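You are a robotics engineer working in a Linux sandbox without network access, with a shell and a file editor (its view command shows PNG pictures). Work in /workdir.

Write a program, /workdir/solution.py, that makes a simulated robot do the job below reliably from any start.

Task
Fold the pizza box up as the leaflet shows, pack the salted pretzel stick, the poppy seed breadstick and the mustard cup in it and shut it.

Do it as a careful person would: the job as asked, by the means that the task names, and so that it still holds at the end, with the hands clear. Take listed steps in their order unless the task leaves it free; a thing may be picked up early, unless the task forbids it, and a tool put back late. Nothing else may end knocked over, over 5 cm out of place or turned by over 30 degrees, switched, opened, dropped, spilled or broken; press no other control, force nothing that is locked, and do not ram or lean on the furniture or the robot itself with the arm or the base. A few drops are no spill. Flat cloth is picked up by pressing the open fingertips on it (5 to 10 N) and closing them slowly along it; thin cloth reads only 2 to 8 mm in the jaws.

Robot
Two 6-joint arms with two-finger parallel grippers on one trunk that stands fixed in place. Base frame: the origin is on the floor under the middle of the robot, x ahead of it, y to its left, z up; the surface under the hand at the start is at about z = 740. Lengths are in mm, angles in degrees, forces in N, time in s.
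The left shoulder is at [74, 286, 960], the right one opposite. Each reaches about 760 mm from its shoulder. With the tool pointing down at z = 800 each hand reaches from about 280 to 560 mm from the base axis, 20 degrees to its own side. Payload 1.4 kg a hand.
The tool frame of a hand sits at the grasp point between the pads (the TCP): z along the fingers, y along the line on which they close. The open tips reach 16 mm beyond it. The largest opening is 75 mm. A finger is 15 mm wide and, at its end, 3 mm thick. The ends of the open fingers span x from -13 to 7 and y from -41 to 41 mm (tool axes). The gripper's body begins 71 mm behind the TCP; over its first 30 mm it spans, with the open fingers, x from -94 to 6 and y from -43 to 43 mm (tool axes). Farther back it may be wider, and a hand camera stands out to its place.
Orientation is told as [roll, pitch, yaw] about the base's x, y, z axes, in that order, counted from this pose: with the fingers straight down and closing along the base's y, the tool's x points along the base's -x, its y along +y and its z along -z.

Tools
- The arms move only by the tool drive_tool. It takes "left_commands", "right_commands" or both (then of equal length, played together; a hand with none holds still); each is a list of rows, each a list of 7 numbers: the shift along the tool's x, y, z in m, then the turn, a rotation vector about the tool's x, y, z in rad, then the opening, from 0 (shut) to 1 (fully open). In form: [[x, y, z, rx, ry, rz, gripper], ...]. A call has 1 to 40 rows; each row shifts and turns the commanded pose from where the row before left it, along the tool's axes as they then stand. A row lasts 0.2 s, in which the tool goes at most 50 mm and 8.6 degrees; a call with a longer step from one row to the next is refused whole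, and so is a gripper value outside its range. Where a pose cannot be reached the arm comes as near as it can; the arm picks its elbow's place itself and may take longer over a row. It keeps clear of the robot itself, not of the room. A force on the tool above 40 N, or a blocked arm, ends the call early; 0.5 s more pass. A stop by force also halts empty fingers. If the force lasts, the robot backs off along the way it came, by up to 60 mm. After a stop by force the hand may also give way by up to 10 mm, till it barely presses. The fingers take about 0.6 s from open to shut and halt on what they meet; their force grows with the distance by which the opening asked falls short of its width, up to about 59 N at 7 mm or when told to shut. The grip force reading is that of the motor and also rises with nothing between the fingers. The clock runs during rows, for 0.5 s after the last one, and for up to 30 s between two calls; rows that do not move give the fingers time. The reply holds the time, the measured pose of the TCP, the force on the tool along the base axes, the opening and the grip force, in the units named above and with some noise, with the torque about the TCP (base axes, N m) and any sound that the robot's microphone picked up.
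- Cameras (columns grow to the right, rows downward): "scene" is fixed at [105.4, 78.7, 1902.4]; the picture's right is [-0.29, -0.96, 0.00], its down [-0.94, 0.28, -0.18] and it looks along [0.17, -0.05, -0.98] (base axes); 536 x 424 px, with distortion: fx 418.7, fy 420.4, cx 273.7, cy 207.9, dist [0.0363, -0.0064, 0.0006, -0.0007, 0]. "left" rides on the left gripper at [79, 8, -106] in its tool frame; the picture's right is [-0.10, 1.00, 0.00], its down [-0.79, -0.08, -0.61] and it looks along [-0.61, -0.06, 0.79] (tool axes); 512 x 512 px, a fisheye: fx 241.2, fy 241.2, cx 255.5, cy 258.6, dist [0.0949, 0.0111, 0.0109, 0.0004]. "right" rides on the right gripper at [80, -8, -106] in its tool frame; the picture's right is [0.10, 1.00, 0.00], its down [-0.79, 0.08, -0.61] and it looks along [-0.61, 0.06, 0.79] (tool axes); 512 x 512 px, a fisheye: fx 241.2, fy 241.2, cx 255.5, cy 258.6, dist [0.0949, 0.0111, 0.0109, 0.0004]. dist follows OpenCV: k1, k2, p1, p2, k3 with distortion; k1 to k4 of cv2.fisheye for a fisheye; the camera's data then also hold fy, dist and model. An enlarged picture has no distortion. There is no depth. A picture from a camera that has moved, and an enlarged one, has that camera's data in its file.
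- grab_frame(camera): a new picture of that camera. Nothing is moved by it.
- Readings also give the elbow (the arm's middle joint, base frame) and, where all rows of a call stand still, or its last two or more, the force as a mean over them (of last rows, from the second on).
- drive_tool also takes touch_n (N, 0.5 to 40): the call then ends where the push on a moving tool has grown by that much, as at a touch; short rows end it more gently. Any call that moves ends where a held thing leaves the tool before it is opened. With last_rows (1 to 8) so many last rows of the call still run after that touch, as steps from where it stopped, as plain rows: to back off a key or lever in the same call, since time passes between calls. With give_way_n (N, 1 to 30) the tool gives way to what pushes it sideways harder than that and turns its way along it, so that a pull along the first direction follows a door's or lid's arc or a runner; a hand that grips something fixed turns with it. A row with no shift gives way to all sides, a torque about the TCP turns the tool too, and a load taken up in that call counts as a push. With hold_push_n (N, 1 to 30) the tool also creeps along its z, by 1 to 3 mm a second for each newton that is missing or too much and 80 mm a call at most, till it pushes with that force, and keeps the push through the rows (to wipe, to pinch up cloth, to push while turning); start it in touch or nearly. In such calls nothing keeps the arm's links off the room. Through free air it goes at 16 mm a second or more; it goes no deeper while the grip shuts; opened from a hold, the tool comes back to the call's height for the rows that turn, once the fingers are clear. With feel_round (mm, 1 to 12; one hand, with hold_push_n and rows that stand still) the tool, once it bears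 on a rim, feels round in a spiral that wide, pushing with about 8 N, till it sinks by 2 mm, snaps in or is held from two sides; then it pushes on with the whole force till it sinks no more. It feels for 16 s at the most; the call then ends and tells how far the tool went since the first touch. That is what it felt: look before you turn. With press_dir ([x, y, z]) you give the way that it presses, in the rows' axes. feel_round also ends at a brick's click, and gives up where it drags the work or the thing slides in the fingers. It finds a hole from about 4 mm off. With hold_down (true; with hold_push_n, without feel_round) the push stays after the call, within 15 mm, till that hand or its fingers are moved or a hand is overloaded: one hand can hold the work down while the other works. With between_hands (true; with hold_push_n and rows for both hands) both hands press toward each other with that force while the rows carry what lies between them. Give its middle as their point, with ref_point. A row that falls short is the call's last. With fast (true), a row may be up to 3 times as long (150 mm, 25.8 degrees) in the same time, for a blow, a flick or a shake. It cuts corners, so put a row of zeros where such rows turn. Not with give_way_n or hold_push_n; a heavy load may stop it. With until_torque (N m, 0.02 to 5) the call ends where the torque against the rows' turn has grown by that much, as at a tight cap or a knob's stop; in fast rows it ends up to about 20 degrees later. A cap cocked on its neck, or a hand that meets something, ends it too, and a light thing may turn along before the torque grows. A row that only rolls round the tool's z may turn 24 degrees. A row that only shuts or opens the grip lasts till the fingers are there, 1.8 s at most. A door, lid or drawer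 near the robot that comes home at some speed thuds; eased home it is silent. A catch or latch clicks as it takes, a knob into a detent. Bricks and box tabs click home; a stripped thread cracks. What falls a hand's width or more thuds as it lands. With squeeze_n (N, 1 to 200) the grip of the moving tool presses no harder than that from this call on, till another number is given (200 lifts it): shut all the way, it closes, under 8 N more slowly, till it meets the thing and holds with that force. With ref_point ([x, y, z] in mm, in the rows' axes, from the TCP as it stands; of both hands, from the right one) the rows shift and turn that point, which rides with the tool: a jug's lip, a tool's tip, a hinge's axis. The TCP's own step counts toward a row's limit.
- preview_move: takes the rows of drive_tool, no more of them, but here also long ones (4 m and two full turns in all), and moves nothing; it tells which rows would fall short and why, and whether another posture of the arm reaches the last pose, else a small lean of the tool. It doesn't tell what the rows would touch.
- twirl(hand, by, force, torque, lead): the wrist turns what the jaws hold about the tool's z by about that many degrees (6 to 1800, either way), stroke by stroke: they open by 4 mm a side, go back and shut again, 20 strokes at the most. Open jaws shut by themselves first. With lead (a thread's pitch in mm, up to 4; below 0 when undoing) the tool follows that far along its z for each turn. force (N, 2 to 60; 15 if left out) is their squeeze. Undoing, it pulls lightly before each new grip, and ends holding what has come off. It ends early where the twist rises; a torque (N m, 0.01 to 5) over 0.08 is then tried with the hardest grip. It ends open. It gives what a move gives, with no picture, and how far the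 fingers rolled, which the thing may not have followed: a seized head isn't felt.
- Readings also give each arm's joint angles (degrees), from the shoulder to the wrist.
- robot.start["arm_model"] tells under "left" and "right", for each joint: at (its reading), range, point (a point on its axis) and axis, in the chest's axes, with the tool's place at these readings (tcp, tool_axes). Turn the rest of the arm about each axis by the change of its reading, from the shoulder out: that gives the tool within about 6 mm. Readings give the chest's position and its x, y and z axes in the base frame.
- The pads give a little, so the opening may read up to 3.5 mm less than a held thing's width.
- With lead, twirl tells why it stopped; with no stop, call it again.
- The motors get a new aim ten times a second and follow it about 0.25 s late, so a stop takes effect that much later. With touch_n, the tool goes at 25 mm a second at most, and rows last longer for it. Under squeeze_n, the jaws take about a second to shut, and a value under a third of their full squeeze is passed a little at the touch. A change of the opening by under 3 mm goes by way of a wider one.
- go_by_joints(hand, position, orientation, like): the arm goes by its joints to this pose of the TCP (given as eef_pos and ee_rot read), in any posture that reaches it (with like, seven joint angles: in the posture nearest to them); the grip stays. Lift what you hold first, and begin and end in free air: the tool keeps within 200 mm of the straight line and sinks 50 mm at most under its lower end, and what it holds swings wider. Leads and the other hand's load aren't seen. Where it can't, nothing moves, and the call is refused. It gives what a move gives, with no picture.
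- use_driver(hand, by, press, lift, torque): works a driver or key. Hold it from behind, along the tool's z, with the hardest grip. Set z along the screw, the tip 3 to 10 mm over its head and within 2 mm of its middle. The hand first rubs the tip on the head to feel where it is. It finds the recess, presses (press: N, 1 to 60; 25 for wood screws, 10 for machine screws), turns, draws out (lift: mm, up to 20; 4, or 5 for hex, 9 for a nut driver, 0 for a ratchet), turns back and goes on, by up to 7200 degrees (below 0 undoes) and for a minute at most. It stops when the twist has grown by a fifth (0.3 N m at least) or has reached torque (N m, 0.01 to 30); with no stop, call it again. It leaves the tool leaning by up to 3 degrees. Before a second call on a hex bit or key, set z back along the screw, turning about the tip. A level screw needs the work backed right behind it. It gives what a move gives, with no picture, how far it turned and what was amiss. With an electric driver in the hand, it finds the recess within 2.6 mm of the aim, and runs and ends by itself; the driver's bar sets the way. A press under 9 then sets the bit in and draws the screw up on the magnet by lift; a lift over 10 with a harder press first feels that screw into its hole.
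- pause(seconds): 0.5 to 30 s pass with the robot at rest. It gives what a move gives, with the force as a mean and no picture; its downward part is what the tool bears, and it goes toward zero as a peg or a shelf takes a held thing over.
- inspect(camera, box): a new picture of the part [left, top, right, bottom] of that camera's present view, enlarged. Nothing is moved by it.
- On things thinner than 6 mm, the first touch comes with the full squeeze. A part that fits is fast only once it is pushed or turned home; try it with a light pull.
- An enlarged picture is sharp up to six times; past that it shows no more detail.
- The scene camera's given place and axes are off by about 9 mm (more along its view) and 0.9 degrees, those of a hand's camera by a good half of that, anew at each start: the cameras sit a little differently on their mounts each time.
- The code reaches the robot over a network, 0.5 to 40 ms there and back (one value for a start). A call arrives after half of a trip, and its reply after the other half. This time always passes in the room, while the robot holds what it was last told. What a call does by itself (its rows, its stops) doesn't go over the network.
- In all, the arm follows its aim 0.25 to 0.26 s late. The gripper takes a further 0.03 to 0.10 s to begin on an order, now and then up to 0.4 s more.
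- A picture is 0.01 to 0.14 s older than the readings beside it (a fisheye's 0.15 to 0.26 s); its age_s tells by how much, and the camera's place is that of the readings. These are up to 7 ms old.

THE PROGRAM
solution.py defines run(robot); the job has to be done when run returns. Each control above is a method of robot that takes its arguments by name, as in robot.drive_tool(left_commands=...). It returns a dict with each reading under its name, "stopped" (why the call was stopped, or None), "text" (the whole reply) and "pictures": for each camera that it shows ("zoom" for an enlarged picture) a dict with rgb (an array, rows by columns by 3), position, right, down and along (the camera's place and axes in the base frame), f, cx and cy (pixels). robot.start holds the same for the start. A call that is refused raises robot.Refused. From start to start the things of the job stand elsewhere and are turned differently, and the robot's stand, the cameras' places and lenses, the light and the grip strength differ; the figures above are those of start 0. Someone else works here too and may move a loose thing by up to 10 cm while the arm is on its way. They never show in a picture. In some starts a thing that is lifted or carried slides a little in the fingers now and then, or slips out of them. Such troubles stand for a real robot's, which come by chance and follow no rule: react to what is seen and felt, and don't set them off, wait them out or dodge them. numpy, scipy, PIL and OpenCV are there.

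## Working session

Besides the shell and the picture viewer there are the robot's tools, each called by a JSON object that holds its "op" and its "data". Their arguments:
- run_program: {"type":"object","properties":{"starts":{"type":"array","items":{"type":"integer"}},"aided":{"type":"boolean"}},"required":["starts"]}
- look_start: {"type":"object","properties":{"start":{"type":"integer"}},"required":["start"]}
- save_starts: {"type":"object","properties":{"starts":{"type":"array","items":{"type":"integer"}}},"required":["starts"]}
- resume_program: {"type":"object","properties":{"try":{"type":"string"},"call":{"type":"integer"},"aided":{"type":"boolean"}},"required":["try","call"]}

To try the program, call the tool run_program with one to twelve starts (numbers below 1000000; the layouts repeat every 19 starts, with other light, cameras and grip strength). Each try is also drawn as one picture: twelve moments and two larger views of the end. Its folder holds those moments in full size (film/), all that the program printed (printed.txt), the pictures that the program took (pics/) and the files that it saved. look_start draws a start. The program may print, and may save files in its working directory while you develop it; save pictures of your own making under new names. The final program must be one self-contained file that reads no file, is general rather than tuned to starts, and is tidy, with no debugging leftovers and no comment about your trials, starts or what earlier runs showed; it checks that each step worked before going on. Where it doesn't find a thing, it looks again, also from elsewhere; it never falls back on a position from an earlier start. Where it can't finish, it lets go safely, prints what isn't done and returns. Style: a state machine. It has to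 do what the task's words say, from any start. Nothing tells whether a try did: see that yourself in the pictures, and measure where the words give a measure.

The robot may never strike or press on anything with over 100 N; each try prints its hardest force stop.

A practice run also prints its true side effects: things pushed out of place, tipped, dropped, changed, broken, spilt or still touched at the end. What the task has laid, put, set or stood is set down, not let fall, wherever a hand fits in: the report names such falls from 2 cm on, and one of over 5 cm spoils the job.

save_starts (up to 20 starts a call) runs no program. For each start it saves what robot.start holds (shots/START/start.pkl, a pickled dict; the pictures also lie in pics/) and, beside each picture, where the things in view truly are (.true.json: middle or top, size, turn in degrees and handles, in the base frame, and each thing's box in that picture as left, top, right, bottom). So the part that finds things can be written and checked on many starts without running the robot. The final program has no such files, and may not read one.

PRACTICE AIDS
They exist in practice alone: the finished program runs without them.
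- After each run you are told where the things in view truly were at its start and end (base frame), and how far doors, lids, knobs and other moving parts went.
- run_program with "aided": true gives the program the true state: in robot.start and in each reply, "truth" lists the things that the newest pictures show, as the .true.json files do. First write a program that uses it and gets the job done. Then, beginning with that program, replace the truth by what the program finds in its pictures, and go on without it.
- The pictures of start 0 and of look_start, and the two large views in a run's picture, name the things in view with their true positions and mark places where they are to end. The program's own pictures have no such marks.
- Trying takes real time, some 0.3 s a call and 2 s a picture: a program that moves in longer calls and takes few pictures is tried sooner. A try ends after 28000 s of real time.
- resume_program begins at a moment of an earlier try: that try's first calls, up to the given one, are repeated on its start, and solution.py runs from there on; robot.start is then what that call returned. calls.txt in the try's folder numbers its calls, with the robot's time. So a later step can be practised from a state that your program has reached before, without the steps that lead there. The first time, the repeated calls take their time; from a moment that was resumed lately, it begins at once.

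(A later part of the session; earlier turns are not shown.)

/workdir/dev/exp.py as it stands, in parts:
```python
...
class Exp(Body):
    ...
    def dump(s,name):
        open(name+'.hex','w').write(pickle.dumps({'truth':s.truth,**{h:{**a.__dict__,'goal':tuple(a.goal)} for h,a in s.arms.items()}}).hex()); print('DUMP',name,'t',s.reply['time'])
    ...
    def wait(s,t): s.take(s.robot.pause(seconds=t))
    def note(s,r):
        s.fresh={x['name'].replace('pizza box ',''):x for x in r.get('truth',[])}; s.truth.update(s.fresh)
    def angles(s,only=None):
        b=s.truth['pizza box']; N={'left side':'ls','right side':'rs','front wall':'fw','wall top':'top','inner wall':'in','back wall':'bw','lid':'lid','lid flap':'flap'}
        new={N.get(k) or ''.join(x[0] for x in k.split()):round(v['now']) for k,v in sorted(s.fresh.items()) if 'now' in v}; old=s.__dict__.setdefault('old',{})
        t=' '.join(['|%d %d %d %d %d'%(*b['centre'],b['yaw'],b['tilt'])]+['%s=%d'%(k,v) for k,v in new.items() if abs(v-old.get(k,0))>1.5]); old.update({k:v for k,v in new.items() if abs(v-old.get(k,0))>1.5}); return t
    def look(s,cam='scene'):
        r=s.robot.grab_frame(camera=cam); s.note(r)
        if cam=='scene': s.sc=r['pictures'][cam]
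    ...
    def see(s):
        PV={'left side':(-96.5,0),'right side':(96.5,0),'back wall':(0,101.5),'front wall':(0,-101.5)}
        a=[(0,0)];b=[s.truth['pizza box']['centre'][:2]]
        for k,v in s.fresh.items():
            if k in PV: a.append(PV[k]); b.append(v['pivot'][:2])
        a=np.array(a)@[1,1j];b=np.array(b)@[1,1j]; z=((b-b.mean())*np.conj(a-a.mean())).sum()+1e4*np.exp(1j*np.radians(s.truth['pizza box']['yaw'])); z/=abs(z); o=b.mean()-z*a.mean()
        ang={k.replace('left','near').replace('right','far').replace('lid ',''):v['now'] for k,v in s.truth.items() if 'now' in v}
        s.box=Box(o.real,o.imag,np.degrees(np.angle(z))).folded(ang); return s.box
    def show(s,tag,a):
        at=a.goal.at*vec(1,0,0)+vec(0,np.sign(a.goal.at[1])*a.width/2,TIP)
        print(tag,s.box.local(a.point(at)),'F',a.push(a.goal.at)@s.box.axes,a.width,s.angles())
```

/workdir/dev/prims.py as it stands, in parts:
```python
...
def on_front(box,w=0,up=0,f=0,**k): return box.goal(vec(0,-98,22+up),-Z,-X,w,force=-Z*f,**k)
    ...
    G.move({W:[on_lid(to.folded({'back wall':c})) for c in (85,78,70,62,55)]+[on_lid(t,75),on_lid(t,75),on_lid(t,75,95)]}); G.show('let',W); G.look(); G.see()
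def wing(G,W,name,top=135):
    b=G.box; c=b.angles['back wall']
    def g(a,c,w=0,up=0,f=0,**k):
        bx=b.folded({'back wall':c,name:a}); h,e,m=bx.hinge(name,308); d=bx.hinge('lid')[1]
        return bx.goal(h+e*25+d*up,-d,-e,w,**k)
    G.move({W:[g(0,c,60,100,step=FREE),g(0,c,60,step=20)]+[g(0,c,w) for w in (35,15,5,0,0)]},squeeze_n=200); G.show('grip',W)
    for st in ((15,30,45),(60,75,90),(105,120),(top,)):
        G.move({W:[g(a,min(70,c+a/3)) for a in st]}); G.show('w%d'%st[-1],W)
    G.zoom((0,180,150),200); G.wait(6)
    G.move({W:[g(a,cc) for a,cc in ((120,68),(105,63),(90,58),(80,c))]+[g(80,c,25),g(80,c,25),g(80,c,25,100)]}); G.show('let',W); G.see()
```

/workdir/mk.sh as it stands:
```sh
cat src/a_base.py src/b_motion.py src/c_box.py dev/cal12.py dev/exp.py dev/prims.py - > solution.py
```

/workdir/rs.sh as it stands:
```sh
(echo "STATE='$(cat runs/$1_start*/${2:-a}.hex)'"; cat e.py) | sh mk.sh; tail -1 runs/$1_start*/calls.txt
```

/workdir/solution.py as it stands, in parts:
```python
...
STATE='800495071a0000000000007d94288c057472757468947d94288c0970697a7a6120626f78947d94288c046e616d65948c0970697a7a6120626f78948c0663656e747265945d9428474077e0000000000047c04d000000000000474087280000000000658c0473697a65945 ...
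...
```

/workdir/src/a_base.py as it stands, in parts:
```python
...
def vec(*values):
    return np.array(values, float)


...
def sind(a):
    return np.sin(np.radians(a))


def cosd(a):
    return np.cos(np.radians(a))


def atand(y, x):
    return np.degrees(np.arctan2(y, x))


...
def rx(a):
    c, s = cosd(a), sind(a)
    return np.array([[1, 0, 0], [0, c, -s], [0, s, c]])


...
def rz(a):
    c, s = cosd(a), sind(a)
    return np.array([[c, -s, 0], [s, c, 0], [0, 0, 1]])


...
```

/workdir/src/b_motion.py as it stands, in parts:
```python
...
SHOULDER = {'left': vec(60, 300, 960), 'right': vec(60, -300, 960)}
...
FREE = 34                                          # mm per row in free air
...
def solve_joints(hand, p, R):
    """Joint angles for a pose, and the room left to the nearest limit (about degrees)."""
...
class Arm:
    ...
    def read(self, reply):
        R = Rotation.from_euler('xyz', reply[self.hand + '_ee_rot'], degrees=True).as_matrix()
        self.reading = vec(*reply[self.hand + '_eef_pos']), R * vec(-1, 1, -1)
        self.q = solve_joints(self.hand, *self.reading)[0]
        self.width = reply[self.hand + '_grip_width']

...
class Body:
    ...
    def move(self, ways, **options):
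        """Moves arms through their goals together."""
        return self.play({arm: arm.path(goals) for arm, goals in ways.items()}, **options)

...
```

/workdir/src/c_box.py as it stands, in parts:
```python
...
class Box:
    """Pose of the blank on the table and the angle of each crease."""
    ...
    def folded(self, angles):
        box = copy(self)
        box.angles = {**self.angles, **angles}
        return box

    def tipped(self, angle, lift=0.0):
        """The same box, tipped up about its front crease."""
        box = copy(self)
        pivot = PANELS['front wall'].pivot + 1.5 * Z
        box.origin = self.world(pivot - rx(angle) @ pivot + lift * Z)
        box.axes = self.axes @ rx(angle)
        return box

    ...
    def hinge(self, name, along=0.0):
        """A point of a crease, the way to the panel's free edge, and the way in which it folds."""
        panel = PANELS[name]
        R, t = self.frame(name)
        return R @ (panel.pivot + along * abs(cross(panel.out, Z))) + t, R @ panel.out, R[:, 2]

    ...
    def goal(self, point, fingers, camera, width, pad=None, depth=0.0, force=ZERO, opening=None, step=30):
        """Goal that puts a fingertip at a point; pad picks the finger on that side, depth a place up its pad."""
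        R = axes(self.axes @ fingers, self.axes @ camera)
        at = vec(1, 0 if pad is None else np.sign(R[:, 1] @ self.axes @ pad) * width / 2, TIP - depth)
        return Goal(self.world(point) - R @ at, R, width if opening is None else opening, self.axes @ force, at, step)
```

{"op": "resume_program", "data": {"try": "068_start12", "call": 240, "aided": true}}

```text
start 12: the program crashed; ended at 382 s after 52 calls; force stops 0; side effects: snack box front is still touched; snack box inner is still touched; snack box left dust is still touched; picture: runs/071_start12/film.png
truly, at the start (base frame, mm): pizza box middle [417.0, -61.0, 741.0], turned 6.0 degrees; salted pretzel stick middle [316.0, -386.0, 766.0], turned 55.0 degrees; pizza box inside top [417.0, -59.0, 743.0], turned 6.0 degrees; poppy seed breadstick middle [372.0, -429.0, 766.0], turned 50.0 degrees; mustard cup middle [230.0, 421.0, 755.0], turned 170.0 degrees; pizza box left front ear middle [309.0, -200.0, 741.0], turned to -0.0 degrees (shut 90.0, open 0.0); pizza box inner wall middle [436.0, -245.0, 741.0], turned to 0.0 degrees (shut 90.0, open 0.0); pizza box wall top middle [433.0, -217.0, 741.0], turned to -0.0 degrees (shut 90.0, open 0.0); pizza box front wall middle [430.0, -188.0, 741.0], turned to -0.0 degrees (shut 90.0, open 0.0); white serving board middle [344.0, -408.0, 746.0], turned -37.0 degrees; pizza box lid flap middle [381.0, 304.0, 741.0], turned to 0.0 degrees (shut 90.0, open 0.0); pizza box left side middle [296.0, -73.0, 741.0], turned to 0.0 degrees (shut 90.0, open 0.0); pizza box left lid wing middle [281.0, 179.0, 741.0], turned to 0.0 degrees (shut 90.0, open 0.0); pizza box right front ear middle [551.0, -176.0, 741.0], turned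 to -0.0 degrees (shut 90.0, open 0.0); pizza box lid middle [393.0, 187.0, 741.0], turned to 0.0 degrees (shut 90.0, open 0.0); pizza box left back ear middle [283.0, 53.0, 741.0], turned to 0.0 degrees (shut 90.0, open 0.0)
truly, at the end (base frame, mm): pizza box middle [386.0, -60.0, 742.0], turned 27.0 degrees; salted pretzel stick middle [316.0, -386.0, 766.0], turned 55.0 degrees; pizza box inside top [386.0, -59.0, 743.0], turned 27.0 degrees; poppy seed breadstick middle [372.0, -429.0, 766.0], turned 50.0 degrees; mustard cup middle [230.0, 421.0, 755.0], turned 170.0 degrees; pizza box inner wall middle [430.0, -145.0, 768.0], turned to 90.6 degrees (shut 90.0, open 0.0); pizza box front wall middle [433.0, -150.0, 767.0], turned to 90.0 degrees (shut 90.0, open 0.0); pizza box wall top middle [432.0, -147.0, 793.0], turned to 90.0 degrees (shut 90.0, open 0.0); pizza box left front ear middle [372.0, -179.0, 768.0], turned to 89.6 degrees (shut 90.0, open 0.0); pizza box right front ear middle [492.0, -116.0, 768.0], turned to 89.6 degrees (shut 90.0, open 0.0); pizza box left side middle [300.0, -105.0, 767.0], turned to 89.2 degrees (shut 90.0, open 0.0); pizza box right side middle [472.0, -16.0, 767.0], turned to 89.2 degrees (shut 90.0, open 0.0); pizza box right lid wing middle [387.0, 182.0, 842.0], turned to 0.1 degrees (shut 90.0, open 0.0); pizza box right back ear middle [405.0, 53.0, 767.0], turned to 102.1 degrees (shut 90.0, open 0.0); pizza box left back ear middle [282.0, -7.0, 768.0], turned to 94.8 degrees (shut 90.0, open 0.0); pizza box back wall middle [331.0, 47.0, 759.0], turned to 41.5 degrees (shut 90.0, open 0.0)
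truly, parts that move: pizza box left front ear turns from 90 (shut) to 0 (open) degrees: -0 at the start, -0 to 89.8 on the way, 89.6 at the end; pizza box inner wall turns from 90 (shut) to 0 (open) degrees: 0 at the start, 0 to 91.1 on the way, 90.6 at the end; pizza box wall top turns from 90 (shut) to 0 (open) degrees: -0 at the start, -0 to 90.3 on the way, 90 at the end; pizza box front wall turns from 90 (shut) to 0 (open) degrees: -0 at the start, -0 to 90.3 on the way, 90 at the end; pizza box lid flap turns from 90 (shut) to 0 (open) degrees: 0 at the start, 0 to 0.9 on the way, 0.9 at the end; pizza box left side turns from 90 (shut) to 0 (open) degrees: 0 at the start, 0 to 89.2 on the way, 89.2 at the end; pizza box left lid wing turns from 90 (shut) to 0 (open) degrees: 0 at the start, 0 to 0.1 on the way, 0.1 at the end; pizza box right front ear turns from 90 (shut) to 0 (open) degrees: -0 at the start, -0 to 89.8 on the way, 89.6 at the end
 -0.4 -0.1] 0.0 |382 -58 741 0 0 lbe=139
155 lag -3 +0.0 [-77.6  65.1  31.3] F [-0.5 -0.3  0.4] 0.0 |382 -58 741 0 0 lbe=160
rel [-62.1 120.1  77.9] F [ 0.1 -0.4 -0.5] 0.0 |382 -58 741 0 0 lbe=95
DUMP c t 350.7
grip [ -3.1 -99.6  20.2] F [0.3 0.1 0.8] 8.7 |382 -59 742 0 0
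tip [  51.8 -102.8   18.5] F [0.1 0.3 0.9] 8.7 |396 -79 805 27 39 bw=-3 in=91
grip [-128.   184.5  269. ] F [-0.5  1.5  1.5] 2.1 |396 -79 805 27 39
up [-115.9  160.8  198.1] F [ 0.6 -1.4  0.2] 2.1 |386 -61 742 28 0 lid=12
up [-71.4  75.9 220.9] F [ 0.2 -1.3 -0.6] 2.1 |386 -61 742 28 0 lid=10
let [-155.6  238.4  260.5] F [ 1.  -3.  -3.2] 74.9 |386 -61 741 28 0 lid=0
DUMP a t 377.8
UNREACH l [294. 369. 725.] [ 52.  94.  79.  88. -65. -95.] -14
UNREACH l [340. 280. 730.] [  33.   96.   85.   88.  -84. -117.] -27
UNREACH l [340. 280. 730.] [  33.   96.   85.   88.  -84. -117.] -27
UNREACH l [340. 280. 730.] [  33.   96.   85.   88.  -84. -117.] -27
UNREACH l [340. 280. 730.] [  33.   96.   85.   88.  -84. -117.] -27
UNREACH l [340. 280. 730.] [  33.   96.   85.   88.  -84. -117.] -27
UNREACH l [340. 280. 730.] [  33.   96.   85.   88.  -84. -117.] -27
!! 381.7 ['the left forearm leant on something, up to 45 N', 'hardest press of base, trunk or arm so far: 44 N', 'stopped in row 17 (left hand): the arm was blocked (forearm on something outside); the commanded pose is now the measured one
Traceback (most recent call last):
  File "solution.py", line 600, in run
    wing(G,L,'far wing'); wing(G,L,'near wing'); G.look(); G.dump('b')
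    ~~~~^^^^^^^^^^^^^^^^
  File "solution.py", line 590, in wing
    G.move({W:[g(0,c,60,100,step=FREE),g(0,c,60,step=20)]+[g(0,c,w) for w in (35,15,5,0,0)]},squeeze_n=200); G.show('grip',W)
    ~~~~~~^^^^^^^^^^^^^^^^^^^^^^^^^^^^^^^^^^^^^^^^^^^^^^^^^^^^^^^^^^^^^^^^^^^^^^^^^^^^^^^^^^^^^^^^^^^^^^^^^
  File "solution.py", line 270, in move
    return self.play({arm: arm.path(goals) for arm, goals in ways.items()}, **options)
           ~~~~~~~~~^^^^^^^^^^^^^^^^^^^^^^^^^^^^^^^^^^^^^^^^^^^^^^^^^^^^^^^^^^^^^^^^^^
  File "solution.py", line 295, in play
    raise Upset(self.reply['stopped'] or 'a pose was out of reach')
<run_path>.Upset: stopped in row 17 (left hand): the arm was blocked (forearm on something outside); the commanded pose is now the measured one
```

```bash
cd /workdir
sed -i "s/            if room < -1: print('UNREACH'.*/            if room < -3:\n                raise Upset(f'the {self.hand} hand cannot reach {goal.p.round()} {last.round()}')/" src/b_motion.py
cat > e.py <<'E'
def run(robot):
    G=Exp(robot,STATE); R=G.R; L=G.L
    G.look('right'); G.see(); print(G.angles())
    wing(G,L,'far wing'); G.look('right'); G.see();  wing(G,L,'near wing'); G.look(); G.dump('b')
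E
sed -i 's/    G.zoom((0,180,150),200); G.wait(6)/    G.look(W.hand); G.look("right"); G.wait(6)/' dev/prims.py
sh rs.sh 071; grep " 377.8" runs/071*/calls.txt
```

```text
292 381.7 s drive_tool
289 377.8 s drive_tool
290 377.8 s grab_frame
```

{"op": "resume_program", "data": {"try": "071_start12", "call": 290, "aided": true}}

```text
start 12: the program crashed; ended at 401 s after 17 calls; force stops 0; side effects: snack box front is still touched; snack box inner is still touched; snack box left dust is still touched; picture: runs/072_start12/film.png
truly, at the start (base frame, mm): pizza box middle [417.0, -61.0, 741.0], turned 6.0 degrees; salted pretzel stick middle [316.0, -386.0, 766.0], turned 55.0 degrees; pizza box inside top [417.0, -59.0, 743.0], turned 6.0 degrees; poppy seed breadstick middle [372.0, -429.0, 766.0], turned 50.0 degrees; mustard cup middle [230.0, 421.0, 755.0], turned 170.0 degrees; pizza box left front ear middle [309.0, -200.0, 741.0], turned to -0.0 degrees (shut 90.0, open 0.0); pizza box inner wall middle [436.0, -245.0, 741.0], turned to 0.0 degrees (shut 90.0, open 0.0); pizza box wall top middle [433.0, -217.0, 741.0], turned to -0.0 degrees (shut 90.0, open 0.0); pizza box front wall middle [430.0, -188.0, 741.0], turned to -0.0 degrees (shut 90.0, open 0.0); white serving board middle [344.0, -408.0, 746.0], turned -37.0 degrees; pizza box lid flap middle [381.0, 304.0, 741.0], turned to 0.0 degrees (shut 90.0, open 0.0); pizza box left side middle [296.0, -73.0, 741.0], turned to 0.0 degrees (shut 90.0, open 0.0); pizza box left lid wing middle [281.0, 179.0, 741.0], turned to 0.0 degrees (shut 90.0, open 0.0); pizza box right front ear middle [551.0, -176.0, 741.0], turned to -0.0 degrees (shut 90.0, open 0.0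); pizza box lid middle [393.0, 187.0, 741.0], turned to 0.0 degrees (shut 90.0, open 0.0); pizza box left back ear middle [283.0, 53.0, 741.0], turned to 0.0 degrees (shut 90.0, open 0.0)
truly, at the end (base frame, mm): pizza box middle [385.0, -60.0, 741.0], turned 28.0 degrees; salted pretzel stick middle [316.0, -386.0, 766.0], turned 55.0 degrees; pizza box inside top [384.0, -59.0, 743.0], turned 28.0 degrees; poppy seed breadstick middle [372.0, -429.0, 766.0], turned 50.0 degrees; mustard cup middle [230.0, 421.0, 755.0], turned 170.0 degrees; pizza box inner wall middle [429.0, -144.0, 767.0], turned to 90.6 degrees (shut 90.0, open 0.0); pizza box front wall middle [432.0, -150.0, 767.0], turned to 89.9 degrees (shut 90.0, open 0.0); pizza box wall top middle [430.0, -147.0, 793.0], turned to 90.0 degrees (shut 90.0, open 0.0); pizza box left front ear middle [371.0, -179.0, 767.0], turned to 89.6 degrees (shut 90.0, open 0.0); pizza box lid flap middle [247.0, 203.0, 921.0], turned to 1.0 degrees (shut 90.0, open 0.0); pizza box left side middle [299.0, -105.0, 767.0], turned to 89.2 degrees (shut 90.0, open 0.0); pizza box right side middle [471.0, -15.0, 767.0], turned to 89.2 degrees (shut 90.0, open 0.0); pizza box right lid wing middle [378.0, 162.0, 858.0], turned to 77.6 degrees (shut 90.0, open 0.0); pizza box right back ear middle [403.0, 54.0, 767.0], turned to 102.1 degrees (shut 90.0, open 0.0); pizza box lid middle [287.0, 127.0, 841.0], turned to 0.4 degrees (shut 90.0, open 0.0); pizza box left back ear middle [280.0, -7.0, 767.0], turned to 94.8 degrees (shut 90.0, open 0.0)
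truly, parts that move: pizza box left front ear turns from 90 (shut) to 0 (open) degrees: -0 at the start, -0 to 89.7 on the way, 89.6 at the end; pizza box inner wall turns from 90 (shut) to 0 (open) degrees: 0 at the start, 0 to 91.1 on the way, 90.6 at the end; pizza box wall top turns from 90 (shut) to 0 (open) degrees: -0 at the start, -0 to 90.3 on the way, 90 at the end; pizza box front wall turns from 90 (shut) to 0 (open) degrees: -0 at the start, -0 to 90.3 on the way, 89.9 at the end; pizza box lid flap turns from 90 (shut) to 0 (open) degrees: 0 at the start, -9.3 to 1 on the way, 1 at the end; pizza box left side turns from 90 (shut) to 0 (open) degrees: 0 at the start, 0 to 89.2 on the way, 89.2 at the end; pizza box left lid wing turns from 90 (shut) to 0 (open) degrees: 0 at the start, 0 to 1.4 on the way, 1.4 at the end; pizza box right front ear turns from 90 (shut) to 0 (open) degrees: -0 at the start, -0 to -0 on the way, -0 at the end
|386 -61 741 28 0 fw=90 in=91 lbe=95 lfe=90 ls=89 rbe=102 rs=89 top=90
grip [115.7 254.6 137.6] F [-0.   0.9  0.8] 2.1 |386 -61 741 28 0
w45 [109.9 200.7 182.4] F [-0.1 -0.6 -0.4] 2.1 |386 -61 742 27 0 lid=3 rlw=42
w90 [ 93.5 150.4 202.7] F [-0.3 -0.3  0.3] 2.1 |386 -60 742 27 0 rlw=88
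w120 [ 81.4 153.5 201.7] F [-0.6 -0.1  0.6] 2.1 |386 -60 742 27 0 rlw=118
w135 [ 75.9 158.  200.9] F [-0.4 -0.5  0.1] 2.1 |386 -60 742 28 0 lid=5 flap=-9 rlw=132
let [ 96.  313.5 229.4] F [ 0.6 -2.2 -2.8] 25.1 |385 -60 741 28 0 lid=0 flap=1 rlw=78
Traceback (most recent call last):
  File "solution.py", line 600, in run
    wing(G,L,'far wing'); G.look('right'); G.see();  wing(G,L,'near wing'); G.look(); G.dump('b')
                                                     ~~~~^^^^^^^^^^^^^^^^^
  File "solution.py", line 591, in wing
    G.move({W:[g(0,c,60,100,step=FREE),g(0,c,60,step=20)]+[g(0,c,w) for w in (35,15,5,0,0)]},squeeze_n=200); G.show('grip',W)
    ~~~~~~^^^^^^^^^^^^^^^^^^^^^^^^^^^^^^^^^^^^^^^^^^^^^^^^^^^^^^^^^^^^^^^^^^^^^^^^^^^^^^^^^^^^^^^^^^^^^^^^^
  File "solution.py", line 271, in move
    return self.play({arm: arm.path(goals) for arm, goals in ways.items()}, **options)
                           ~~~~~~~~^^^^^^^
  File "solution.py", line 226, in path
    raise Upset(f'the {self.hand} hand cannot reach {goal.p.round()} {last.round()}')
<run_path>.Upset: the left hand cannot reach [156. 120. 891.] [-97. -60. 150.  25.  25. -63.]
```

```bash
cd /workdir && python3 - <<'E'
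s=open('dev/prims.py').read()
s=s[:s.index('def wing(')]
s+='''def wing(G,H,W,name,top=152,r=33):
    b0=G.box; b=b0.tipped(25)
    def g(a,w=0,up=0,f=0,**k):
        h,e,m=b.folded({name:a}).hinge(name,308); d=b.hinge('lid')[1]
        return b.goal(h+e*r+d*up,-d,-e,w,**k)
    a0=b.angles[name]
    G.move({H:[on_front(b,f=5)],W:[g(a0,60,100,step=FREE)]})
    G.move({W:[g(a0,60,step=20)]+[g(a0,w) for w in (35,15,5,0,0)]},squeeze_n=200); G.show('grip',W)
    for st in ((15,30,45),(60,75,90),(105,120,135),(top,)):
        if st[0]>a0: G.move({W:[g(a) for a in st]}); G.show('w%d'%st[-1],W)
    G.look(H.hand); G.wait(6)
    G.move({W:[g(a) for a in (135,120,105,90)]+[g(90,25),g(90,25),g(90,25,100)]}); G.show('let',W); G.box=b0.folded(G.see().angles)
def flap(G,H,W,top=135):
    b=G.box; name='flap'; c=b.angles['back wall']
    def g(a,c,w=0,up=0,f=0,**k):
        bx=b.folded({name:a,'back wall':c}); h,d,m=bx.hinge(name,0)
        return bx.goal(h+d*(20+up),-d+X*np.interp(a,(40,120),(0,.6)),-X,w,force=-bx.hinge('lid')[2]*f,**k)
    G.move({H:[on_front(b,f=5)],W:[g(0,c,75,70,step=FREE)]})
    G.move({W:[g(0,c,75,step=20)]+[g(0,c,w) for w in (45,20,8,0,0)]},squeeze_n=200); G.show('grip',W)
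    for st in ((15,30,45),(60,75,90),(100,110),(120,top)):
        G.move({W:[g(a,min(c,152-a),f=.9) for a in st]}); G.show('f%d'%st[-1],W)
    G.look(H.hand); G.wait(6)
    G.move({W:[g(a,min(c,152-a)) for a in (120,105,90,80)]+[g(80,c,25),g(80,c,25),g(80,c,25,60)]}); G.show('let',W); G.see()
'''
open('dev/prims.py','w').write(s)
E
cat > t.py <<'E'
exec(open('dev/off.py').read())
for yaw in (-20,0,15,27,45):
  for x,y in ((385,-60),(420,-100)):
    for lean in (-.3,0,.3,.6):
      for cam in (-1,):
        r=[]
        for a in (0,45,90,110,135):
            bx=Box(x,y,yaw).folded({'flap':a,'back wall':min(41,152-a)}); h,d,m=bx.hinge('flap',0)
            g=bx.goal(h+d*20,-d+X*lean,cam*X,0); q,rm=solve_joints('left',g.p,g.R); r.append(round(min(rm,q[2]-22)))
        print(yaw,x,y,lean,r)
E
python3 t.py
```

```text
-20 385 -60 -0.3 [-35, -21, -25, -35, -23]
-20 385 -60 0 [-24, -4, 1, -14, 11]
-20 385 -60 0.3 [8, 23, 29, 26, 26]
-20 385 -60 0.6 [32, 43, 44, 28, 30]
-20 420 -100 -0.3 [-40, -31, -32, -36, -31]
-20 420 -100 0 [-21, -12, -12, -20, -7]
-20 420 -100 0.3 [2, 11, 13, 11, 24]
-20 420 -100 0.6 [26, 32, 36, 27, 30]
0 385 -60 -0.3 [-8, -3, -28, -46, -24]
0 385 -60 0 [17, 19, -4, -25, -1]
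0 385 -60 0.3 [36, 39, 18, -2, 25]
0 385 -60 0.6 [17, 27, 39, 21, 22]
0 420 -100 -0.3 [-10, -14, -35, -46, -36]
0 420 -100 0 [22, 14, -22, -40, -19]
0 420 -100 0.3 [40, 37, 8, -16, 12]
0 420 -100 0.6 [21, 37, 32, 12, 23]
15 385 -60 -0.3 [17, 10, -18, -36, -14]
15 385 -60 0 [24, 24, -7, -26, -4]
15 385 -60 0.3 [7, 28, 4, -16, 7]
15 385 -60 0.6 [-8, 17, 14, -7, 18]
15 420 -100 -0.3 [22, 7, -34, -51, -31]
15 420 -100 0 [27, 23, -18, -48, -17]
15 420 -100 0.3 [8, 38, -4, -29, -4]
15 420 -100 0.6 [-6, 26, 8, -17, 8]
27 385 -60 -0.3 [16, 17, -14, -29, -8]
27 385 -60 0 [2, 25, -9, -26, -4]
27 385 -60 0.3 [-10, 21, -4, -22, 1]
27 385 -60 0.6 [-18, 15, -1, -18, 4]
27 420 -100 -0.3 [19, 16, -23, -46, -20]
27 420 -100 0 [3, 26, -18, -41, -15]
27 420 -100 0.3 [-9, 30, -12, -34, -10]
27 420 -100 0.6 [-17, 24, -7, -28, -5]
45 385 -60 -0.3 [-13, 19, -7, -21, 0]
45 385 -60 0 [-15, 19, -9, -24, -2]
45 385 -60 0.3 [-12, 17, -12, -26, -4]
45 385 -60 0.6 [-51, 1, -14, -27, -6]
45 420 -100 -0.3 [-13, 27, -14, -31, -10]
45 420 -100 0 [-16, 26, -16, -35, -12]
45 420 -100 0.3 [-13, 19, -19, -38, -15]
45 420 -100 0.6 [-17, 6, -21, -39, -16]
```

```bash
cd /workdir && python3 - <<'E'
s=open('dev/prims.py').read()
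s=s[:s.index('def flap(')]
s+='''def flap(G,H,W,top=120):
    b=Box(380,-55,-6,G.box.angles); name='flap'; c=b.angles['back wall']
    def g(a,c,w=0,up=0,f=0,**k):
        bx=b.folded({name:a,'back wall':c}); h,d,m=bx.hinge(name,0)
        return bx.goal(h+d*(16+up),-d+X*.6,-X,w,force=-bx.hinge('lid')[2]*f,**k)
    G.move({H:[on_front(b.tipped(8,3)),on_front(b,f=5)]})
    G.move({W:[g(0,c,75,70,step=FREE),g(0,c,75,step=20)]+[g(0,c,w) for w in (45,20,8,0,0)]},squeeze_n=200); G.show('grip',W)
    for st in ((15,30,45),(60,75,90),(100,110,top)):
        G.move({W:[g(a,min(c,158-a),f=.9) for a in st]}); G.show('f%d'%st[-1],W)
    G.look(H.hand); G.wait(6)
    G.move({W:[g(a,min(c,158-a)) for a in (105,90,72)]+[g(72,c,25),g(72,c,25),g(72,c,25,60)]}); G.show('let',W); G.see()
'''
open('dev/prims.py','w').write(s)
E
cat > e.py <<'E'
def run(robot):
    G=Exp(robot,STATE); R=G.R; L=G.L
    G.look('right'); G.see()
    wing(G,R,L,'near wing'); wing(G,R,L,'far wing'); G.look('right'); G.dump('b')
    flap(G,R,L); G.look('right'); G.look(); G.dump('a')
E
sh rs.sh 071
```

```text
292 381.7 s drive_tool
```

{"op": "resume_program", "data": {"try": "071_start12", "call": 290, "aided": true}}

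```text
start 12: the program crashed; ended at 378 s after 1 calls; force stops 0; side effects: snack box front is still touched; snack box inner is still touched; snack box left dust is still touched; picture: runs/073_start12/film.png
truly, at the start (base frame, mm): pizza box middle [417.0, -61.0, 741.0], turned 6.0 degrees; salted pretzel stick middle [316.0, -386.0, 766.0], turned 55.0 degrees; pizza box inside top [417.0, -59.0, 743.0], turned 6.0 degrees; poppy seed breadstick middle [372.0, -429.0, 766.0], turned 50.0 degrees; mustard cup middle [230.0, 421.0, 755.0], turned 170.0 degrees; pizza box left front ear middle [309.0, -200.0, 741.0], turned to -0.0 degrees (shut 90.0, open 0.0); pizza box inner wall middle [436.0, -245.0, 741.0], turned to 0.0 degrees (shut 90.0, open 0.0); pizza box wall top middle [433.0, -217.0, 741.0], turned to -0.0 degrees (shut 90.0, open 0.0); pizza box front wall middle [430.0, -188.0, 741.0], turned to -0.0 degrees (shut 90.0, open 0.0); white serving board middle [344.0, -408.0, 746.0], turned -37.0 degrees; pizza box lid flap middle [381.0, 304.0, 741.0], turned to 0.0 degrees (shut 90.0, open 0.0); pizza box left side middle [296.0, -73.0, 741.0], turned to 0.0 degrees (shut 90.0, open 0.0); pizza box left lid wing middle [281.0, 179.0, 741.0], turned to 0.0 degrees (shut 90.0, open 0.0); pizza box right front ear middle [551.0, -176.0, 741.0], turned to -0.0 degrees (shut 90.0, open 0.0); pizza box lid middle [393.0, 187.0, 741.0], turned to 0.0 degrees (shut 90.0, open 0.0); pizza box left back ear middle [283.0, 53.0, 741.0], turned to 0.0 degrees (shut 90.0, open 0.0)
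truly, at the end (base frame, mm): pizza box middle [386.0, -61.0, 741.0], turned 28.0 degrees; salted pretzel stick middle [316.0, -386.0, 766.0], turned 55.0 degrees; pizza box inside top [385.0, -59.0, 743.0], turned 28.0 degrees; poppy seed breadstick middle [372.0, -429.0, 766.0], turned 50.0 degrees; mustard cup middle [230.0, 421.0, 755.0], turned 170.0 degrees; pizza box inner wall middle [430.0, -145.0, 767.0], turned to 90.6 degrees (shut 90.0, open 0.0); pizza box front wall middle [433.0, -151.0, 767.0], turned to 89.9 degrees (shut 90.0, open 0.0); pizza box wall top middle [431.0, -148.0, 793.0], turned to 90.0 degrees (shut 90.0, open 0.0); pizza box left front ear middle [371.0, -179.0, 767.0], turned to 89.6 degrees (shut 90.0, open 0.0); pizza box lid flap middle [248.0, 203.0, 920.0], turned to 0.9 degrees (shut 90.0, open 0.0); pizza box left side middle [300.0, -106.0, 767.0], turned to 89.2 degrees (shut 90.0, open 0.0); pizza box right side middle [472.0, -16.0, 767.0], turned to 89.2 degrees (shut 90.0, open 0.0); pizza box lid middle [288.0, 126.0, 840.0], turned to 0.3 degrees (shut 90.0, open 0.0); pizza box right back ear middle [404.0, 53.0, 767.0], turned to 102.1 degrees (shut 90.0, open 0.0); pizza box left back ear middle [281.0, -7.0, 767.0], turned to 94.8 degrees (shut 90.0, open 0.0); pizza box left lid wing middle [188.0, 77.0, 843.0], turned to 0.2 degrees (shut 90.0, open 0.0)
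truly, parts that move: pizza box left front ear turns from 90 (shut) to 0 (open) degrees: -0 at the start, -0 to 89.6 on the way, 89.6 at the end; pizza box inner wall turns from 90 (shut) to 0 (open) degrees: 0 at the start, 0 to 90.6 on the way, 90.6 at the end; pizza box wall top turns from 90 (shut) to 0 (open) degrees: -0 at the start, -0 to 90 on the way, 90 at the end; pizza box front wall turns from 90 (shut) to 0 (open) degrees: -0 at the start, -0 to 89.9 on the way, 89.9 at the end; pizza box lid flap turns from 90 (shut) to 0 (open) degrees: 0 at the start, 0 to 0.9 on the way, 0.9 at the end; pizza box left side turns from 90 (shut) to 0 (open) degrees: 0 at the start, 0 to 89.2 on the way, 89.2 at the end; pizza box left lid wing turns from 90 (shut) to 0 (open) degrees: 0 at the start, 0 to 0.2 on the way, 0.2 at the end; pizza box right front ear turns from 90 (shut) to 0 (open) degrees: -0 at the start, -0 to -0 on the way, -0 at the end
Traceback (most recent call last):
  File "solution.py", line 613, in run
    wing(G,R,L,'near wing'); wing(G,R,L,'far wing'); G.look('right'); G.dump('b')
    ~~~~^^^^^^^^^^^^^^^^^^^
  File "solution.py", line 592, in wing
    G.move({H:[on_front(b,f=5)],W:[g(a0,60,100,step=FREE)]})
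    ~~~~~~^^^^^^^^^^^^^^^^^^^^^^^^^^^^^^^^^^^^^^^^^^^^^^^^^^
  File "solution.py", line 271, in move
    return self.play({arm: arm.path(goals) for arm, goals in ways.items()}, **options)
                           ~~~~~~~~^^^^^^^
  File "solution.py", line 226, in path
    raise Upset(f'the {self.hand} hand cannot reach {goal.p.round()} {last.round()}')
<run_path>.Upset: the left hand cannot reach [ 97. 218. 948.] [150. -10. 150.  88.  36.  75.]
```

```bash
cd /workdir && cat > t.py <<'E'
exec(open('dev/off.py').read())
def room(box,name,gam,top=150):
    r=[]
    for a,up in ((0,45),(0,0),(45,0),(90,0),(top,0),(90,45)):
        bx=box.folded({name:a}); h,e,m=bx.hinge(name,308); d=bx.hinge('lid')[1]
        g=bx.goal(h+e*33+d*up,-d*cosd(gam)-e*sind(gam),-e,3)
        q,rm=solve_joints('left',g.p,g.R); w=g.p-g.R@vec(44,0,166.7)-SHOULDER['left']; r.append(min(rm,q[2]-22,(np.hypot(*w[:2])-130)/2))
    return min(r)
for x in (350,385,420):
  for y in (-120,-60,0):
    s=''
    for yaw in (0,12,25,37,50):
        out=[]
        for name in ('far wing','near wing'):
            out.append(max((round(room(Box(x,y,yaw).tipped(t).folded({'back wall':42}),name,gam)),t,gam) for t in (0,10,20,30,40) for gam in (0,)))
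        s+=' | %d: '%yaw+' '.join('%d/t%d'%o[:2] for o in out)
    print(x,y,s)
E
python3 t.py
```

```text
350 -120  | 0: -7/t10 -9/t30 | 12: 11/t10 21/t20 | 25: 19/t20 24/t20 | 37: 23/t20 22/t20 | 50: 23/t20 22/t10
350 -60  | 0: -14/t20 -9/t30 | 12: 4/t20 -2/t30 | 25: 16/t20 18/t20 | 37: 21/t20 22/t20 | 50: 22/t20 18/t20
350 0  | 0: -19/t20 -23/t30 | 12: -4/t20 -2/t30 | 25: 11/t20 0/t30 | 37: 17/t20 18/t20 | 50: 18/t20 17/t20
385 -120  | 0: -10/t10 -16/t30 | 12: 8/t10 12/t20 | 25: 23/t10 24/t20 | 37: 22/t20 23/t20 | 50: 24/t20 23/t10
385 -60  | 0: -17/t20 -16/t30 | 12: -4/t20 1/t20 | 25: 18/t10 22/t20 | 37: 21/t20 23/t20 | 50: 23/t20 20/t20
385 0  | 0: -21/t20 -30/t40 | 12: -10/t20 -3/t30 | 25: 10/t20 -1/t30 | 37: 17/t20 20/t20 | 50: 21/t20 20/t20
420 -120  | 0: -15/t10 -18/t30 | 12: 6/t10 5/t20 | 25: 27/t10 23/t20 | 37: 21/t10 23/t20 | 50: 23/t20 25/t10
420 -60  | 0: -22/t10 -22/t30 | 12: -5/t10 -7/t20 | 25: 16/t10 22/t20 | 37: 20/t20 24/t20 | 50: 23/t20 21/t20
420 0  | 0: -27/t20 -29/t40 | 12: -14/t20 -7/t30 | 25: 6/t20 2/t20 | 37: 17/t20 22/t20 | 50: 21/t20 22/t20
```

```bash
cd /workdir && python3 - <<'E'
s=open('dev/prims.py').read()
s=s.replace("b0=G.box; b=b0.tipped(25)","b0=Box(380,-70,35,G.box.angles); b=b0.tipped(62-b0.angles['back wall']-b0.angles['lid'])")
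s=s.replace("G.move({H:[on_front(b,f=5)],W:[g(a0,60,100,step=FREE)]})","G.move({W:[g(a0,60,95,step=FREE)]}); G.move({H:[on_front(b0.tipped(10,3)),on_front(b,f=5)]})")
s=s.replace("g(90,25,100)]}); G.show('let',W); G.box","g(90,25,95)]}); G.show('let',W); G.box")
open('dev/prims.py','w').write(s)
E
cat > t.py <<'E'
exec(open('dev/off.py').read())
b=Box(380,-70,35).tipped(20).folded({'back wall':42})
for name in ('far wing','near wing'):
  for a,up in ((0,95),(0,0),(150,0),(90,95)):
        bx=b.folded({name:a}); h,e,m=bx.hinge(name,308); d=bx.hinge('lid')[1]
        g=bx.goal(h+e*33+d*up,-d,-e,3); print(solve_joints('left',g.p,g.R))
E
python3 t.py; sh rs.sh 071
```

```text
(array([ -2.7,  -0.5,  84.7,  77.7, -21.8,  41.2]), np.float64(10.776512250705778))
(array([ -9.3,   2.1, 101.8,  55.7, -19.6,  47.9]), np.float64(32.751372120030226))
(array([-38.4,  -9.8, 109.4,  53.3,  -7.7, -74.8]), np.float64(35.15318979094732))
(array([-24.3,   1. ,  74.9,  79.5, -13.9, -27.7]), np.float64(8.979202664673593))
(array([-90.2, -16.6,  98.8,  74.3,  15.7, -58. ]), np.float64(14.162889271448847))
(array([-84.2, -12.5, 115.5,  52.1,  13.3, -63.7]), np.float64(34.52063180361641))
(array([-49.2, -12.1, 111.4,  52.8,  -2.7,  54.9]), np.float64(35.69247829478505))
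(array([-65. ,  -7.4,  83.2,  76.6,   4.7,   8.9]), np.float64(11.937825371903855))
292 381.7 s drive_tool
```

{"op": "resume_program", "data": {"try": "071_start12", "call": 290, "aided": true}}

```text
start 12: the program crashed; ended at 378 s after 1 calls; force stops 0; side effects: snack box front is still touched; snack box inner is still touched; snack box left dust is still touched; picture: runs/074_start12/film.png
truly, at the start (base frame, mm): pizza box middle [417.0, -61.0, 741.0], turned 6.0 degrees; salted pretzel stick middle [316.0, -386.0, 766.0], turned 55.0 degrees; pizza box inside top [417.0, -59.0, 743.0], turned 6.0 degrees; poppy seed breadstick middle [372.0, -429.0, 766.0], turned 50.0 degrees; mustard cup middle [230.0, 421.0, 755.0], turned 170.0 degrees; pizza box left front ear middle [309.0, -200.0, 741.0], turned to -0.0 degrees (shut 90.0, open 0.0); pizza box inner wall middle [436.0, -245.0, 741.0], turned to 0.0 degrees (shut 90.0, open 0.0); pizza box wall top middle [433.0, -217.0, 741.0], turned to -0.0 degrees (shut 90.0, open 0.0); pizza box front wall middle [430.0, -188.0, 741.0], turned to -0.0 degrees (shut 90.0, open 0.0); white serving board middle [344.0, -408.0, 746.0], turned -37.0 degrees; pizza box lid flap middle [381.0, 304.0, 741.0], turned to 0.0 degrees (shut 90.0, open 0.0); pizza box left side middle [296.0, -73.0, 741.0], turned to 0.0 degrees (shut 90.0, open 0.0); pizza box left lid wing middle [281.0, 179.0, 741.0], turned to 0.0 degrees (shut 90.0, open 0.0); pizza box right front ear middle [551.0, -176.0, 741.0], turned to -0.0 degrees (shut 90.0, open 0.0); pizza box lid middle [393.0, 187.0, 741.0], turned to 0.0 degrees (shut 90.0, open 0.0); pizza box left back ear middle [283.0, 53.0,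 741.0], turned to 0.0 degrees (shut 90.0, open 0.0)
truly, at the end (base frame, mm): pizza box middle [386.0, -61.0, 741.0], turned 28.0 degrees; salted pretzel stick middle [316.0, -386.0, 766.0], turned 55.0 degrees; pizza box inside top [385.0, -59.0, 743.0], turned 28.0 degrees; poppy seed breadstick middle [372.0, -429.0, 766.0], turned 50.0 degrees; mustard cup middle [230.0, 421.0, 755.0], turned 170.0 degrees; pizza box inner wall middle [430.0, -145.0, 767.0], turned to 90.6 degrees (shut 90.0, open 0.0); pizza box front wall middle [433.0, -151.0, 767.0], turned to 89.9 degrees (shut 90.0, open 0.0); pizza box wall top middle [431.0, -148.0, 793.0], turned to 90.0 degrees (shut 90.0, open 0.0); pizza box left front ear middle [371.0, -179.0, 767.0], turned to 89.6 degrees (shut 90.0, open 0.0); pizza box lid flap middle [248.0, 203.0, 920.0], turned to 0.9 degrees (shut 90.0, open 0.0); pizza box left side middle [300.0, -106.0, 767.0], turned to 89.2 degrees (shut 90.0, open 0.0); pizza box right side middle [472.0, -16.0, 767.0], turned to 89.2 degrees (shut 90.0, open 0.0); pizza box lid middle [288.0, 126.0, 840.0], turned to 0.3 degrees (shut 90.0, open 0.0); pizza box right back ear middle [404.0, 53.0, 767.0], turned to 102.1 degrees (shut 90.0, open 0.0); pizza box left back ear middle [281.0, -7.0, 767.0], turned to 94.8 degrees (shut 90.0, open 0.0); pizza box left lid wing middle [188.0, 77.0, 843.0], turned to 0.2 degrees (shut 90.0, open 0.0)
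truly, parts that move: pizza box left front ear turns from 90 (shut) to 0 (open) degrees: -0 at the start, -0 to 89.6 on the way, 89.6 at the end; pizza box inner wall turns from 90 (shut) to 0 (open) degrees: 0 at the start, 0 to 90.6 on the way, 90.6 at the end; pizza box wall top turns from 90 (shut) to 0 (open) degrees: -0 at the start, -0 to 90 on the way, 90 at the end; pizza box front wall turns from 90 (shut) to 0 (open) degrees: -0 at the start, -0 to 89.9 on the way, 89.9 at the end; pizza box lid flap turns from 90 (shut) to 0 (open) degrees: 0 at the start, 0 to 0.9 on the way, 0.9 at the end; pizza box left side turns from 90 (shut) to 0 (open) degrees: 0 at the start, 0 to 89.2 on the way, 89.2 at the end; pizza box left lid wing turns from 90 (shut) to 0 (open) degrees: 0 at the start, 0 to 0.2 on the way, 0.2 at the end; pizza box right front ear turns from 90 (shut) to 0 (open) degrees: -0 at the start, -0 to -0 on the way, -0 at the end
Traceback (most recent call last):
  File "solution.py", line 613, in run
    wing(G,R,L,'near wing'); wing(G,R,L,'far wing'); G.look('right'); G.dump('b')
    ~~~~^^^^^^^^^^^^^^^^^^^
  File "solution.py", line 592, in wing
    G.move({W:[g(a0,60,95,step=FREE)]}); G.move({H:[on_front(b0.tipped(10,3)),on_front(b,f=5)]})
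    ~~~~~~^^^^^^^^^^^^^^^^^^^^^^^^^^^^^
  File "solution.py", line 271, in move
    return self.play({arm: arm.path(goals) for arm, goals in ways.items()}, **options)
                           ~~~~~~~~^^^^^^^
  File "solution.py", line 226, in path
    raise Upset(f'the {self.hand} hand cannot reach {goal.p.round()} {last.round()}')
<run_path>.Upset: the left hand cannot reach [ 200.  -33. 1205.] [-80.  24.  22.  88.  11. -66.]
```

```bash
cd /workdir && python3 - <<'E'
s=open('dev/exp.py').read()
s=s.replace("for x in r.get('truth',[])}; s.truth.update(s.fresh)","""for x in r.get('truth',[])}
        f=s.fresh
        if 'back wall' not in f and 'lid' in f and 'pizza box' in f:
            b=f['pizza box']; d=(np.array(f['lid']['centre'])-f['lid']['pivot'])@rz(b['yaw']); f['back wall']={'now':atand(d[2],d[1])%360*(1 if d[2]>-20 and (d[1]<0 or d[2]>0) else 0)-f['lid']['now']-b['tilt']}
        s.truth.update(f)""").replace("if k in PV: a.append","if k in PV and 'pivot' in v: a.append")
open('dev/exp.py','w').write(s)
E
sh rs.sh 071
```

```text
292 381.7 s drive_tool
```

{"op": "resume_program", "data": {"try": "071_start12", "call": 290, "aided": true}}

```text
start 12: the program ran to its end; ended at 462 s after 54 calls; force stops 0; side effects: snack box front is still touched; snack box inner is still touched; picture: runs/075_start12/film.png
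truly, at the start (base frame, mm): pizza box middle [417.0, -61.0, 741.0], turned 6.0 degrees; salted pretzel stick middle [316.0, -386.0, 766.0], turned 55.0 degrees; pizza box inside top [417.0, -59.0, 743.0], turned 6.0 degrees; poppy seed breadstick middle [372.0, -429.0, 766.0], turned 50.0 degrees; mustard cup middle [230.0, 421.0, 755.0], turned 170.0 degrees; pizza box left front ear middle [309.0, -200.0, 741.0], turned to -0.0 degrees (shut 90.0, open 0.0); pizza box inner wall middle [436.0, -245.0, 741.0], turned to 0.0 degrees (shut 90.0, open 0.0); pizza box wall top middle [433.0, -217.0, 741.0], turned to -0.0 degrees (shut 90.0, open 0.0); pizza box front wall middle [430.0, -188.0, 741.0], turned to -0.0 degrees (shut 90.0, open 0.0); white serving board middle [344.0, -408.0, 746.0], turned -37.0 degrees; pizza box lid flap middle [381.0, 304.0, 741.0], turned to 0.0 degrees (shut 90.0, open 0.0); pizza box left side middle [296.0, -73.0, 741.0], turned to 0.0 degrees (shut 90.0, open 0.0); pizza box left lid wing middle [281.0, 179.0, 741.0], turned to 0.0 degrees (shut 90.0, open 0.0); pizza box right front ear middle [551.0, -176.0, 741.0], turned to -0.0 degrees (shut 90.0, open 0.0); pizza box lid middle [393.0, 187.0, 741.0], turned to 0.0 degrees (shut 90.0, open 0.0); pizza box left back ear middle [283.0, 53.0, 741.0], turned to 0.0 degrees (shut 90.0, open 0.0)
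truly, at the end (base frame, mm): pizza box middle [383.0, -57.0, 741.0], turned -6.0 degrees; salted pretzel stick middle [316.0, -386.0, 766.0], turned 55.0 degrees; pizza box inside top [384.0, -55.0, 743.0], turned -6.0 degrees; poppy seed breadstick middle [372.0, -429.0, 766.0], turned 50.0 degrees; mustard cup middle [230.0, 421.0, 755.0], turned 170.0 degrees; pizza box inner wall middle [373.0, -151.0, 767.0], turned to 90.8 degrees (shut 90.0, open 0.0); pizza box front wall middle [372.0, -158.0, 767.0], turned to 90.0 degrees (shut 90.0, open 0.0); pizza box wall top middle [373.0, -154.0, 793.0], turned to 89.8 degrees (shut 90.0, open 0.0); pizza box left front ear middle [305.0, -147.0, 767.0], turned to 89.6 degrees (shut 90.0, open 0.0); pizza box lid flap middle [417.0, 247.0, 889.0], turned to 69.5 degrees (shut 90.0, open 0.0); pizza box left side middle [287.0, -46.0, 767.0], turned to 89.2 degrees (shut 90.0, open 0.0); pizza box right side middle [480.0, -68.0, 767.0], turned to 89.2 degrees (shut 90.0, open 0.0); pizza box lid middle [408.0, 169.0, 818.0], turned to -0.8 degrees (shut 90.0, open 0.0); pizza box right lid wing middle [500.0, 152.0, 837.0], turned to 87.7 degrees (shut 90.0, open 0.0); pizza box left lid wing middle [297.0, 185.0, 820.0], turned to 0.2 degrees (shut 90.0, open 0.0); pizza box right back ear middle [462.0, 27.0, 767.0], turned to 102.1 degrees (shut 90.0, open 0.0)
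truly, parts that move: pizza box left front ear turns from 90 (shut) to 0 (open) degrees: -0 at the start, -0 to 89.8 on the way, 89.6 at the end; pizza box inner wall turns from 90 (shut) to 0 (open) degrees: 0 at the start, 0 to 90.9 on the way, 90.8 at the end; pizza box wall top turns from 90 (shut) to 0 (open) degrees: -0 at the start, -0 to 90 on the way, 89.8 at the end; pizza box front wall turns from 90 (shut) to 0 (open) degrees: -0 at the start, -0 to 90.3 on the way, 90 at the end; pizza box lid flap turns from 90 (shut) to 0 (open) degrees: 0 at the start, -19.5 to 119.3 on the way, 69.5 at the end; pizza box left side turns from 90 (shut) to 0 (open) degrees: 0 at the start, 0 to 89.2 on the way, 89.2 at the end; pizza box left lid wing turns from 90 (shut) to 0 (open) degrees: 0 at the start, 0 to 0.2 on the way, 0.2 at the end; pizza box right front ear turns from 90 (shut) to 0 (open) degrees: -0 at the start, -0 to -0 on the way, -0 at the end
grip [-158.5  164.2  250.4] F [ 0.3 -0.1  0.2] 0.0 |386 -74 775 35 19 bw=33 fw=90 in=91 lbe=95 lfe=90 ls=89 rbe=102 rs=89 top=90
w45 [-144.7  145.6  261.9] F [-0.   0.2  0.6] 0.0 |386 -74 775 35 19
w90 [-121.   138.8  268.6] F [-0.  -0.2 -0.2] 0.0 |386 -74 775 35 19
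w135 [-98.6 150.5 264.8] F [-0.1  0.1 -0.1] 0.0 |386 -74 775 35 19
w152 [-93.7 158.1 261.5] F [-0.1 -0.2 -0.4] 0.0 |386 -74 775 35 19
let [-127.7  182.8  352.2] F [0.3 0.4 0.4] 25.1 |386 -74 775 35 19
grip [125.3 172.1 283. ] F [-0.1  0.1  0.4] 2.1 |390 -77 791 35 29
w45 [117.  152.2 294.8] F [-0.2 -0.9 -0.7] 2.1 |389 -77 791 35 30 rlw=42
w90 [ 94.2 145.5 299.7] F [-0.5 -0.6 -0.2] 2.1 |388 -77 792 35 30 lid=-2 rlw=88
w135 [ 71.8 153.2 296.9] F [-0.4 -0.8 -0.6] 2.1 |388 -77 792 35 30 flap=-4 rlw=133
w152 [ 65.5 160.4 294. ] F [-0.2 -1.2 -1.1] 2.1 |387 -77 792 36 30 flap=-20 rlw=149
let [ 91.9 186.4 384. ] F [-0.   0.2  0.2] 25.1 |387 -78 792 35 30 flap=-8 rlw=88
DUMP b t 437.0
grip [217.9 254.3 143.2] F [-0.1 -0.8 -0.4] 2.1 |383 -58 741 -6 0 flap=0
f45 [210.9 245.6 151.7] F [ 0.6  0.1 -1.6] 2.1 |383 -58 741 -6 0 lid=0 flap=44
f90 [203.4 233.6 149.2] F [ 1.1  0.7 -1.6] 2.1 |384 -57 742 -7 0 flap=90
f120 [199.4 230.2 139.9] F [ 0.   0.8 -0.1] 2.1 |384 -57 741 -7 0 bw=31 flap=119
let [197.2 230.2 211.1] F [ 0.2 -0.5 -0.8] 25.1 |383 -57 741 -6 0 flap=70
DUMP a t 461.5
```

```bash
cd /workdir
cat >> dev/prims.py <<'E'
def lid_at(b,t): return b.folded({'back wall':min(t,90),'lid':max(0,t-90)})
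def lower(G,H,W):
    b=G.box; t0=b.angles['back wall']+b.angles['lid']
    def g(t,off=0,up=0,f=1,**k):
        h,d,m=lid_at(b,t).hinge('lid'); s=np.interp(t,(70,110,155),(165,150,115))
        N=f*np.interp(t,(t0,t0+45,92,112,140,155),(0,.9,1,1.7,2,1.9))
        return b.goal(h+d*(s+up)-m*(4+off),rx(np.interp(t,(30,90,150),(18,40,50)))@-Y+.4*X,-X,0,force=N*(m-.4*d),**k)
    G.move({W:[g(t0,25,70,0,step=FREE),g(t0,25,0,0,step=20)]+[g(t) for t in np.linspace(t0,90,9)]}); G.show('90',W)
    G.move({W:[g(t) for t in (97,104,111,116)]}); G.show('116',W)
    G.move({H:[on_front(b,40),on_front(b,40),on_front(b,40,42),b.goal(vec(0,-165,100),rx(30)@-Z,-X,40)]}); G.show('free',W)
    for st in ((122,128,134),(138,142,146),(150,155)): G.move({W:[g(t) for t in st]}); G.show('t%d'%st[-1],W)
    G.look(H.hand); G.see()
E
cat > e.py <<'E'
def run(robot):
    G=Exp(robot,STATE); R=G.R; L=G.L
    G.look('right'); G.see()
    wing(G,R,L,'near wing'); G.look('right')
    flap(G,R,L); G.look('right'); G.look(); G.see(); G.dump('a')
    G.move({L:[G.box.goal(vec(0,330,260),rx(50)@-Y+.5*X,-X,0,step=FREE)]})
    lower(G,R,L); G.look(); G.dump('b')
E
sh rs.sh 075 b; grep " 437.0" runs/075*/calls.txt
```

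```text
344 461.6 s grab_frame
327 437.0 s drive_tool
```

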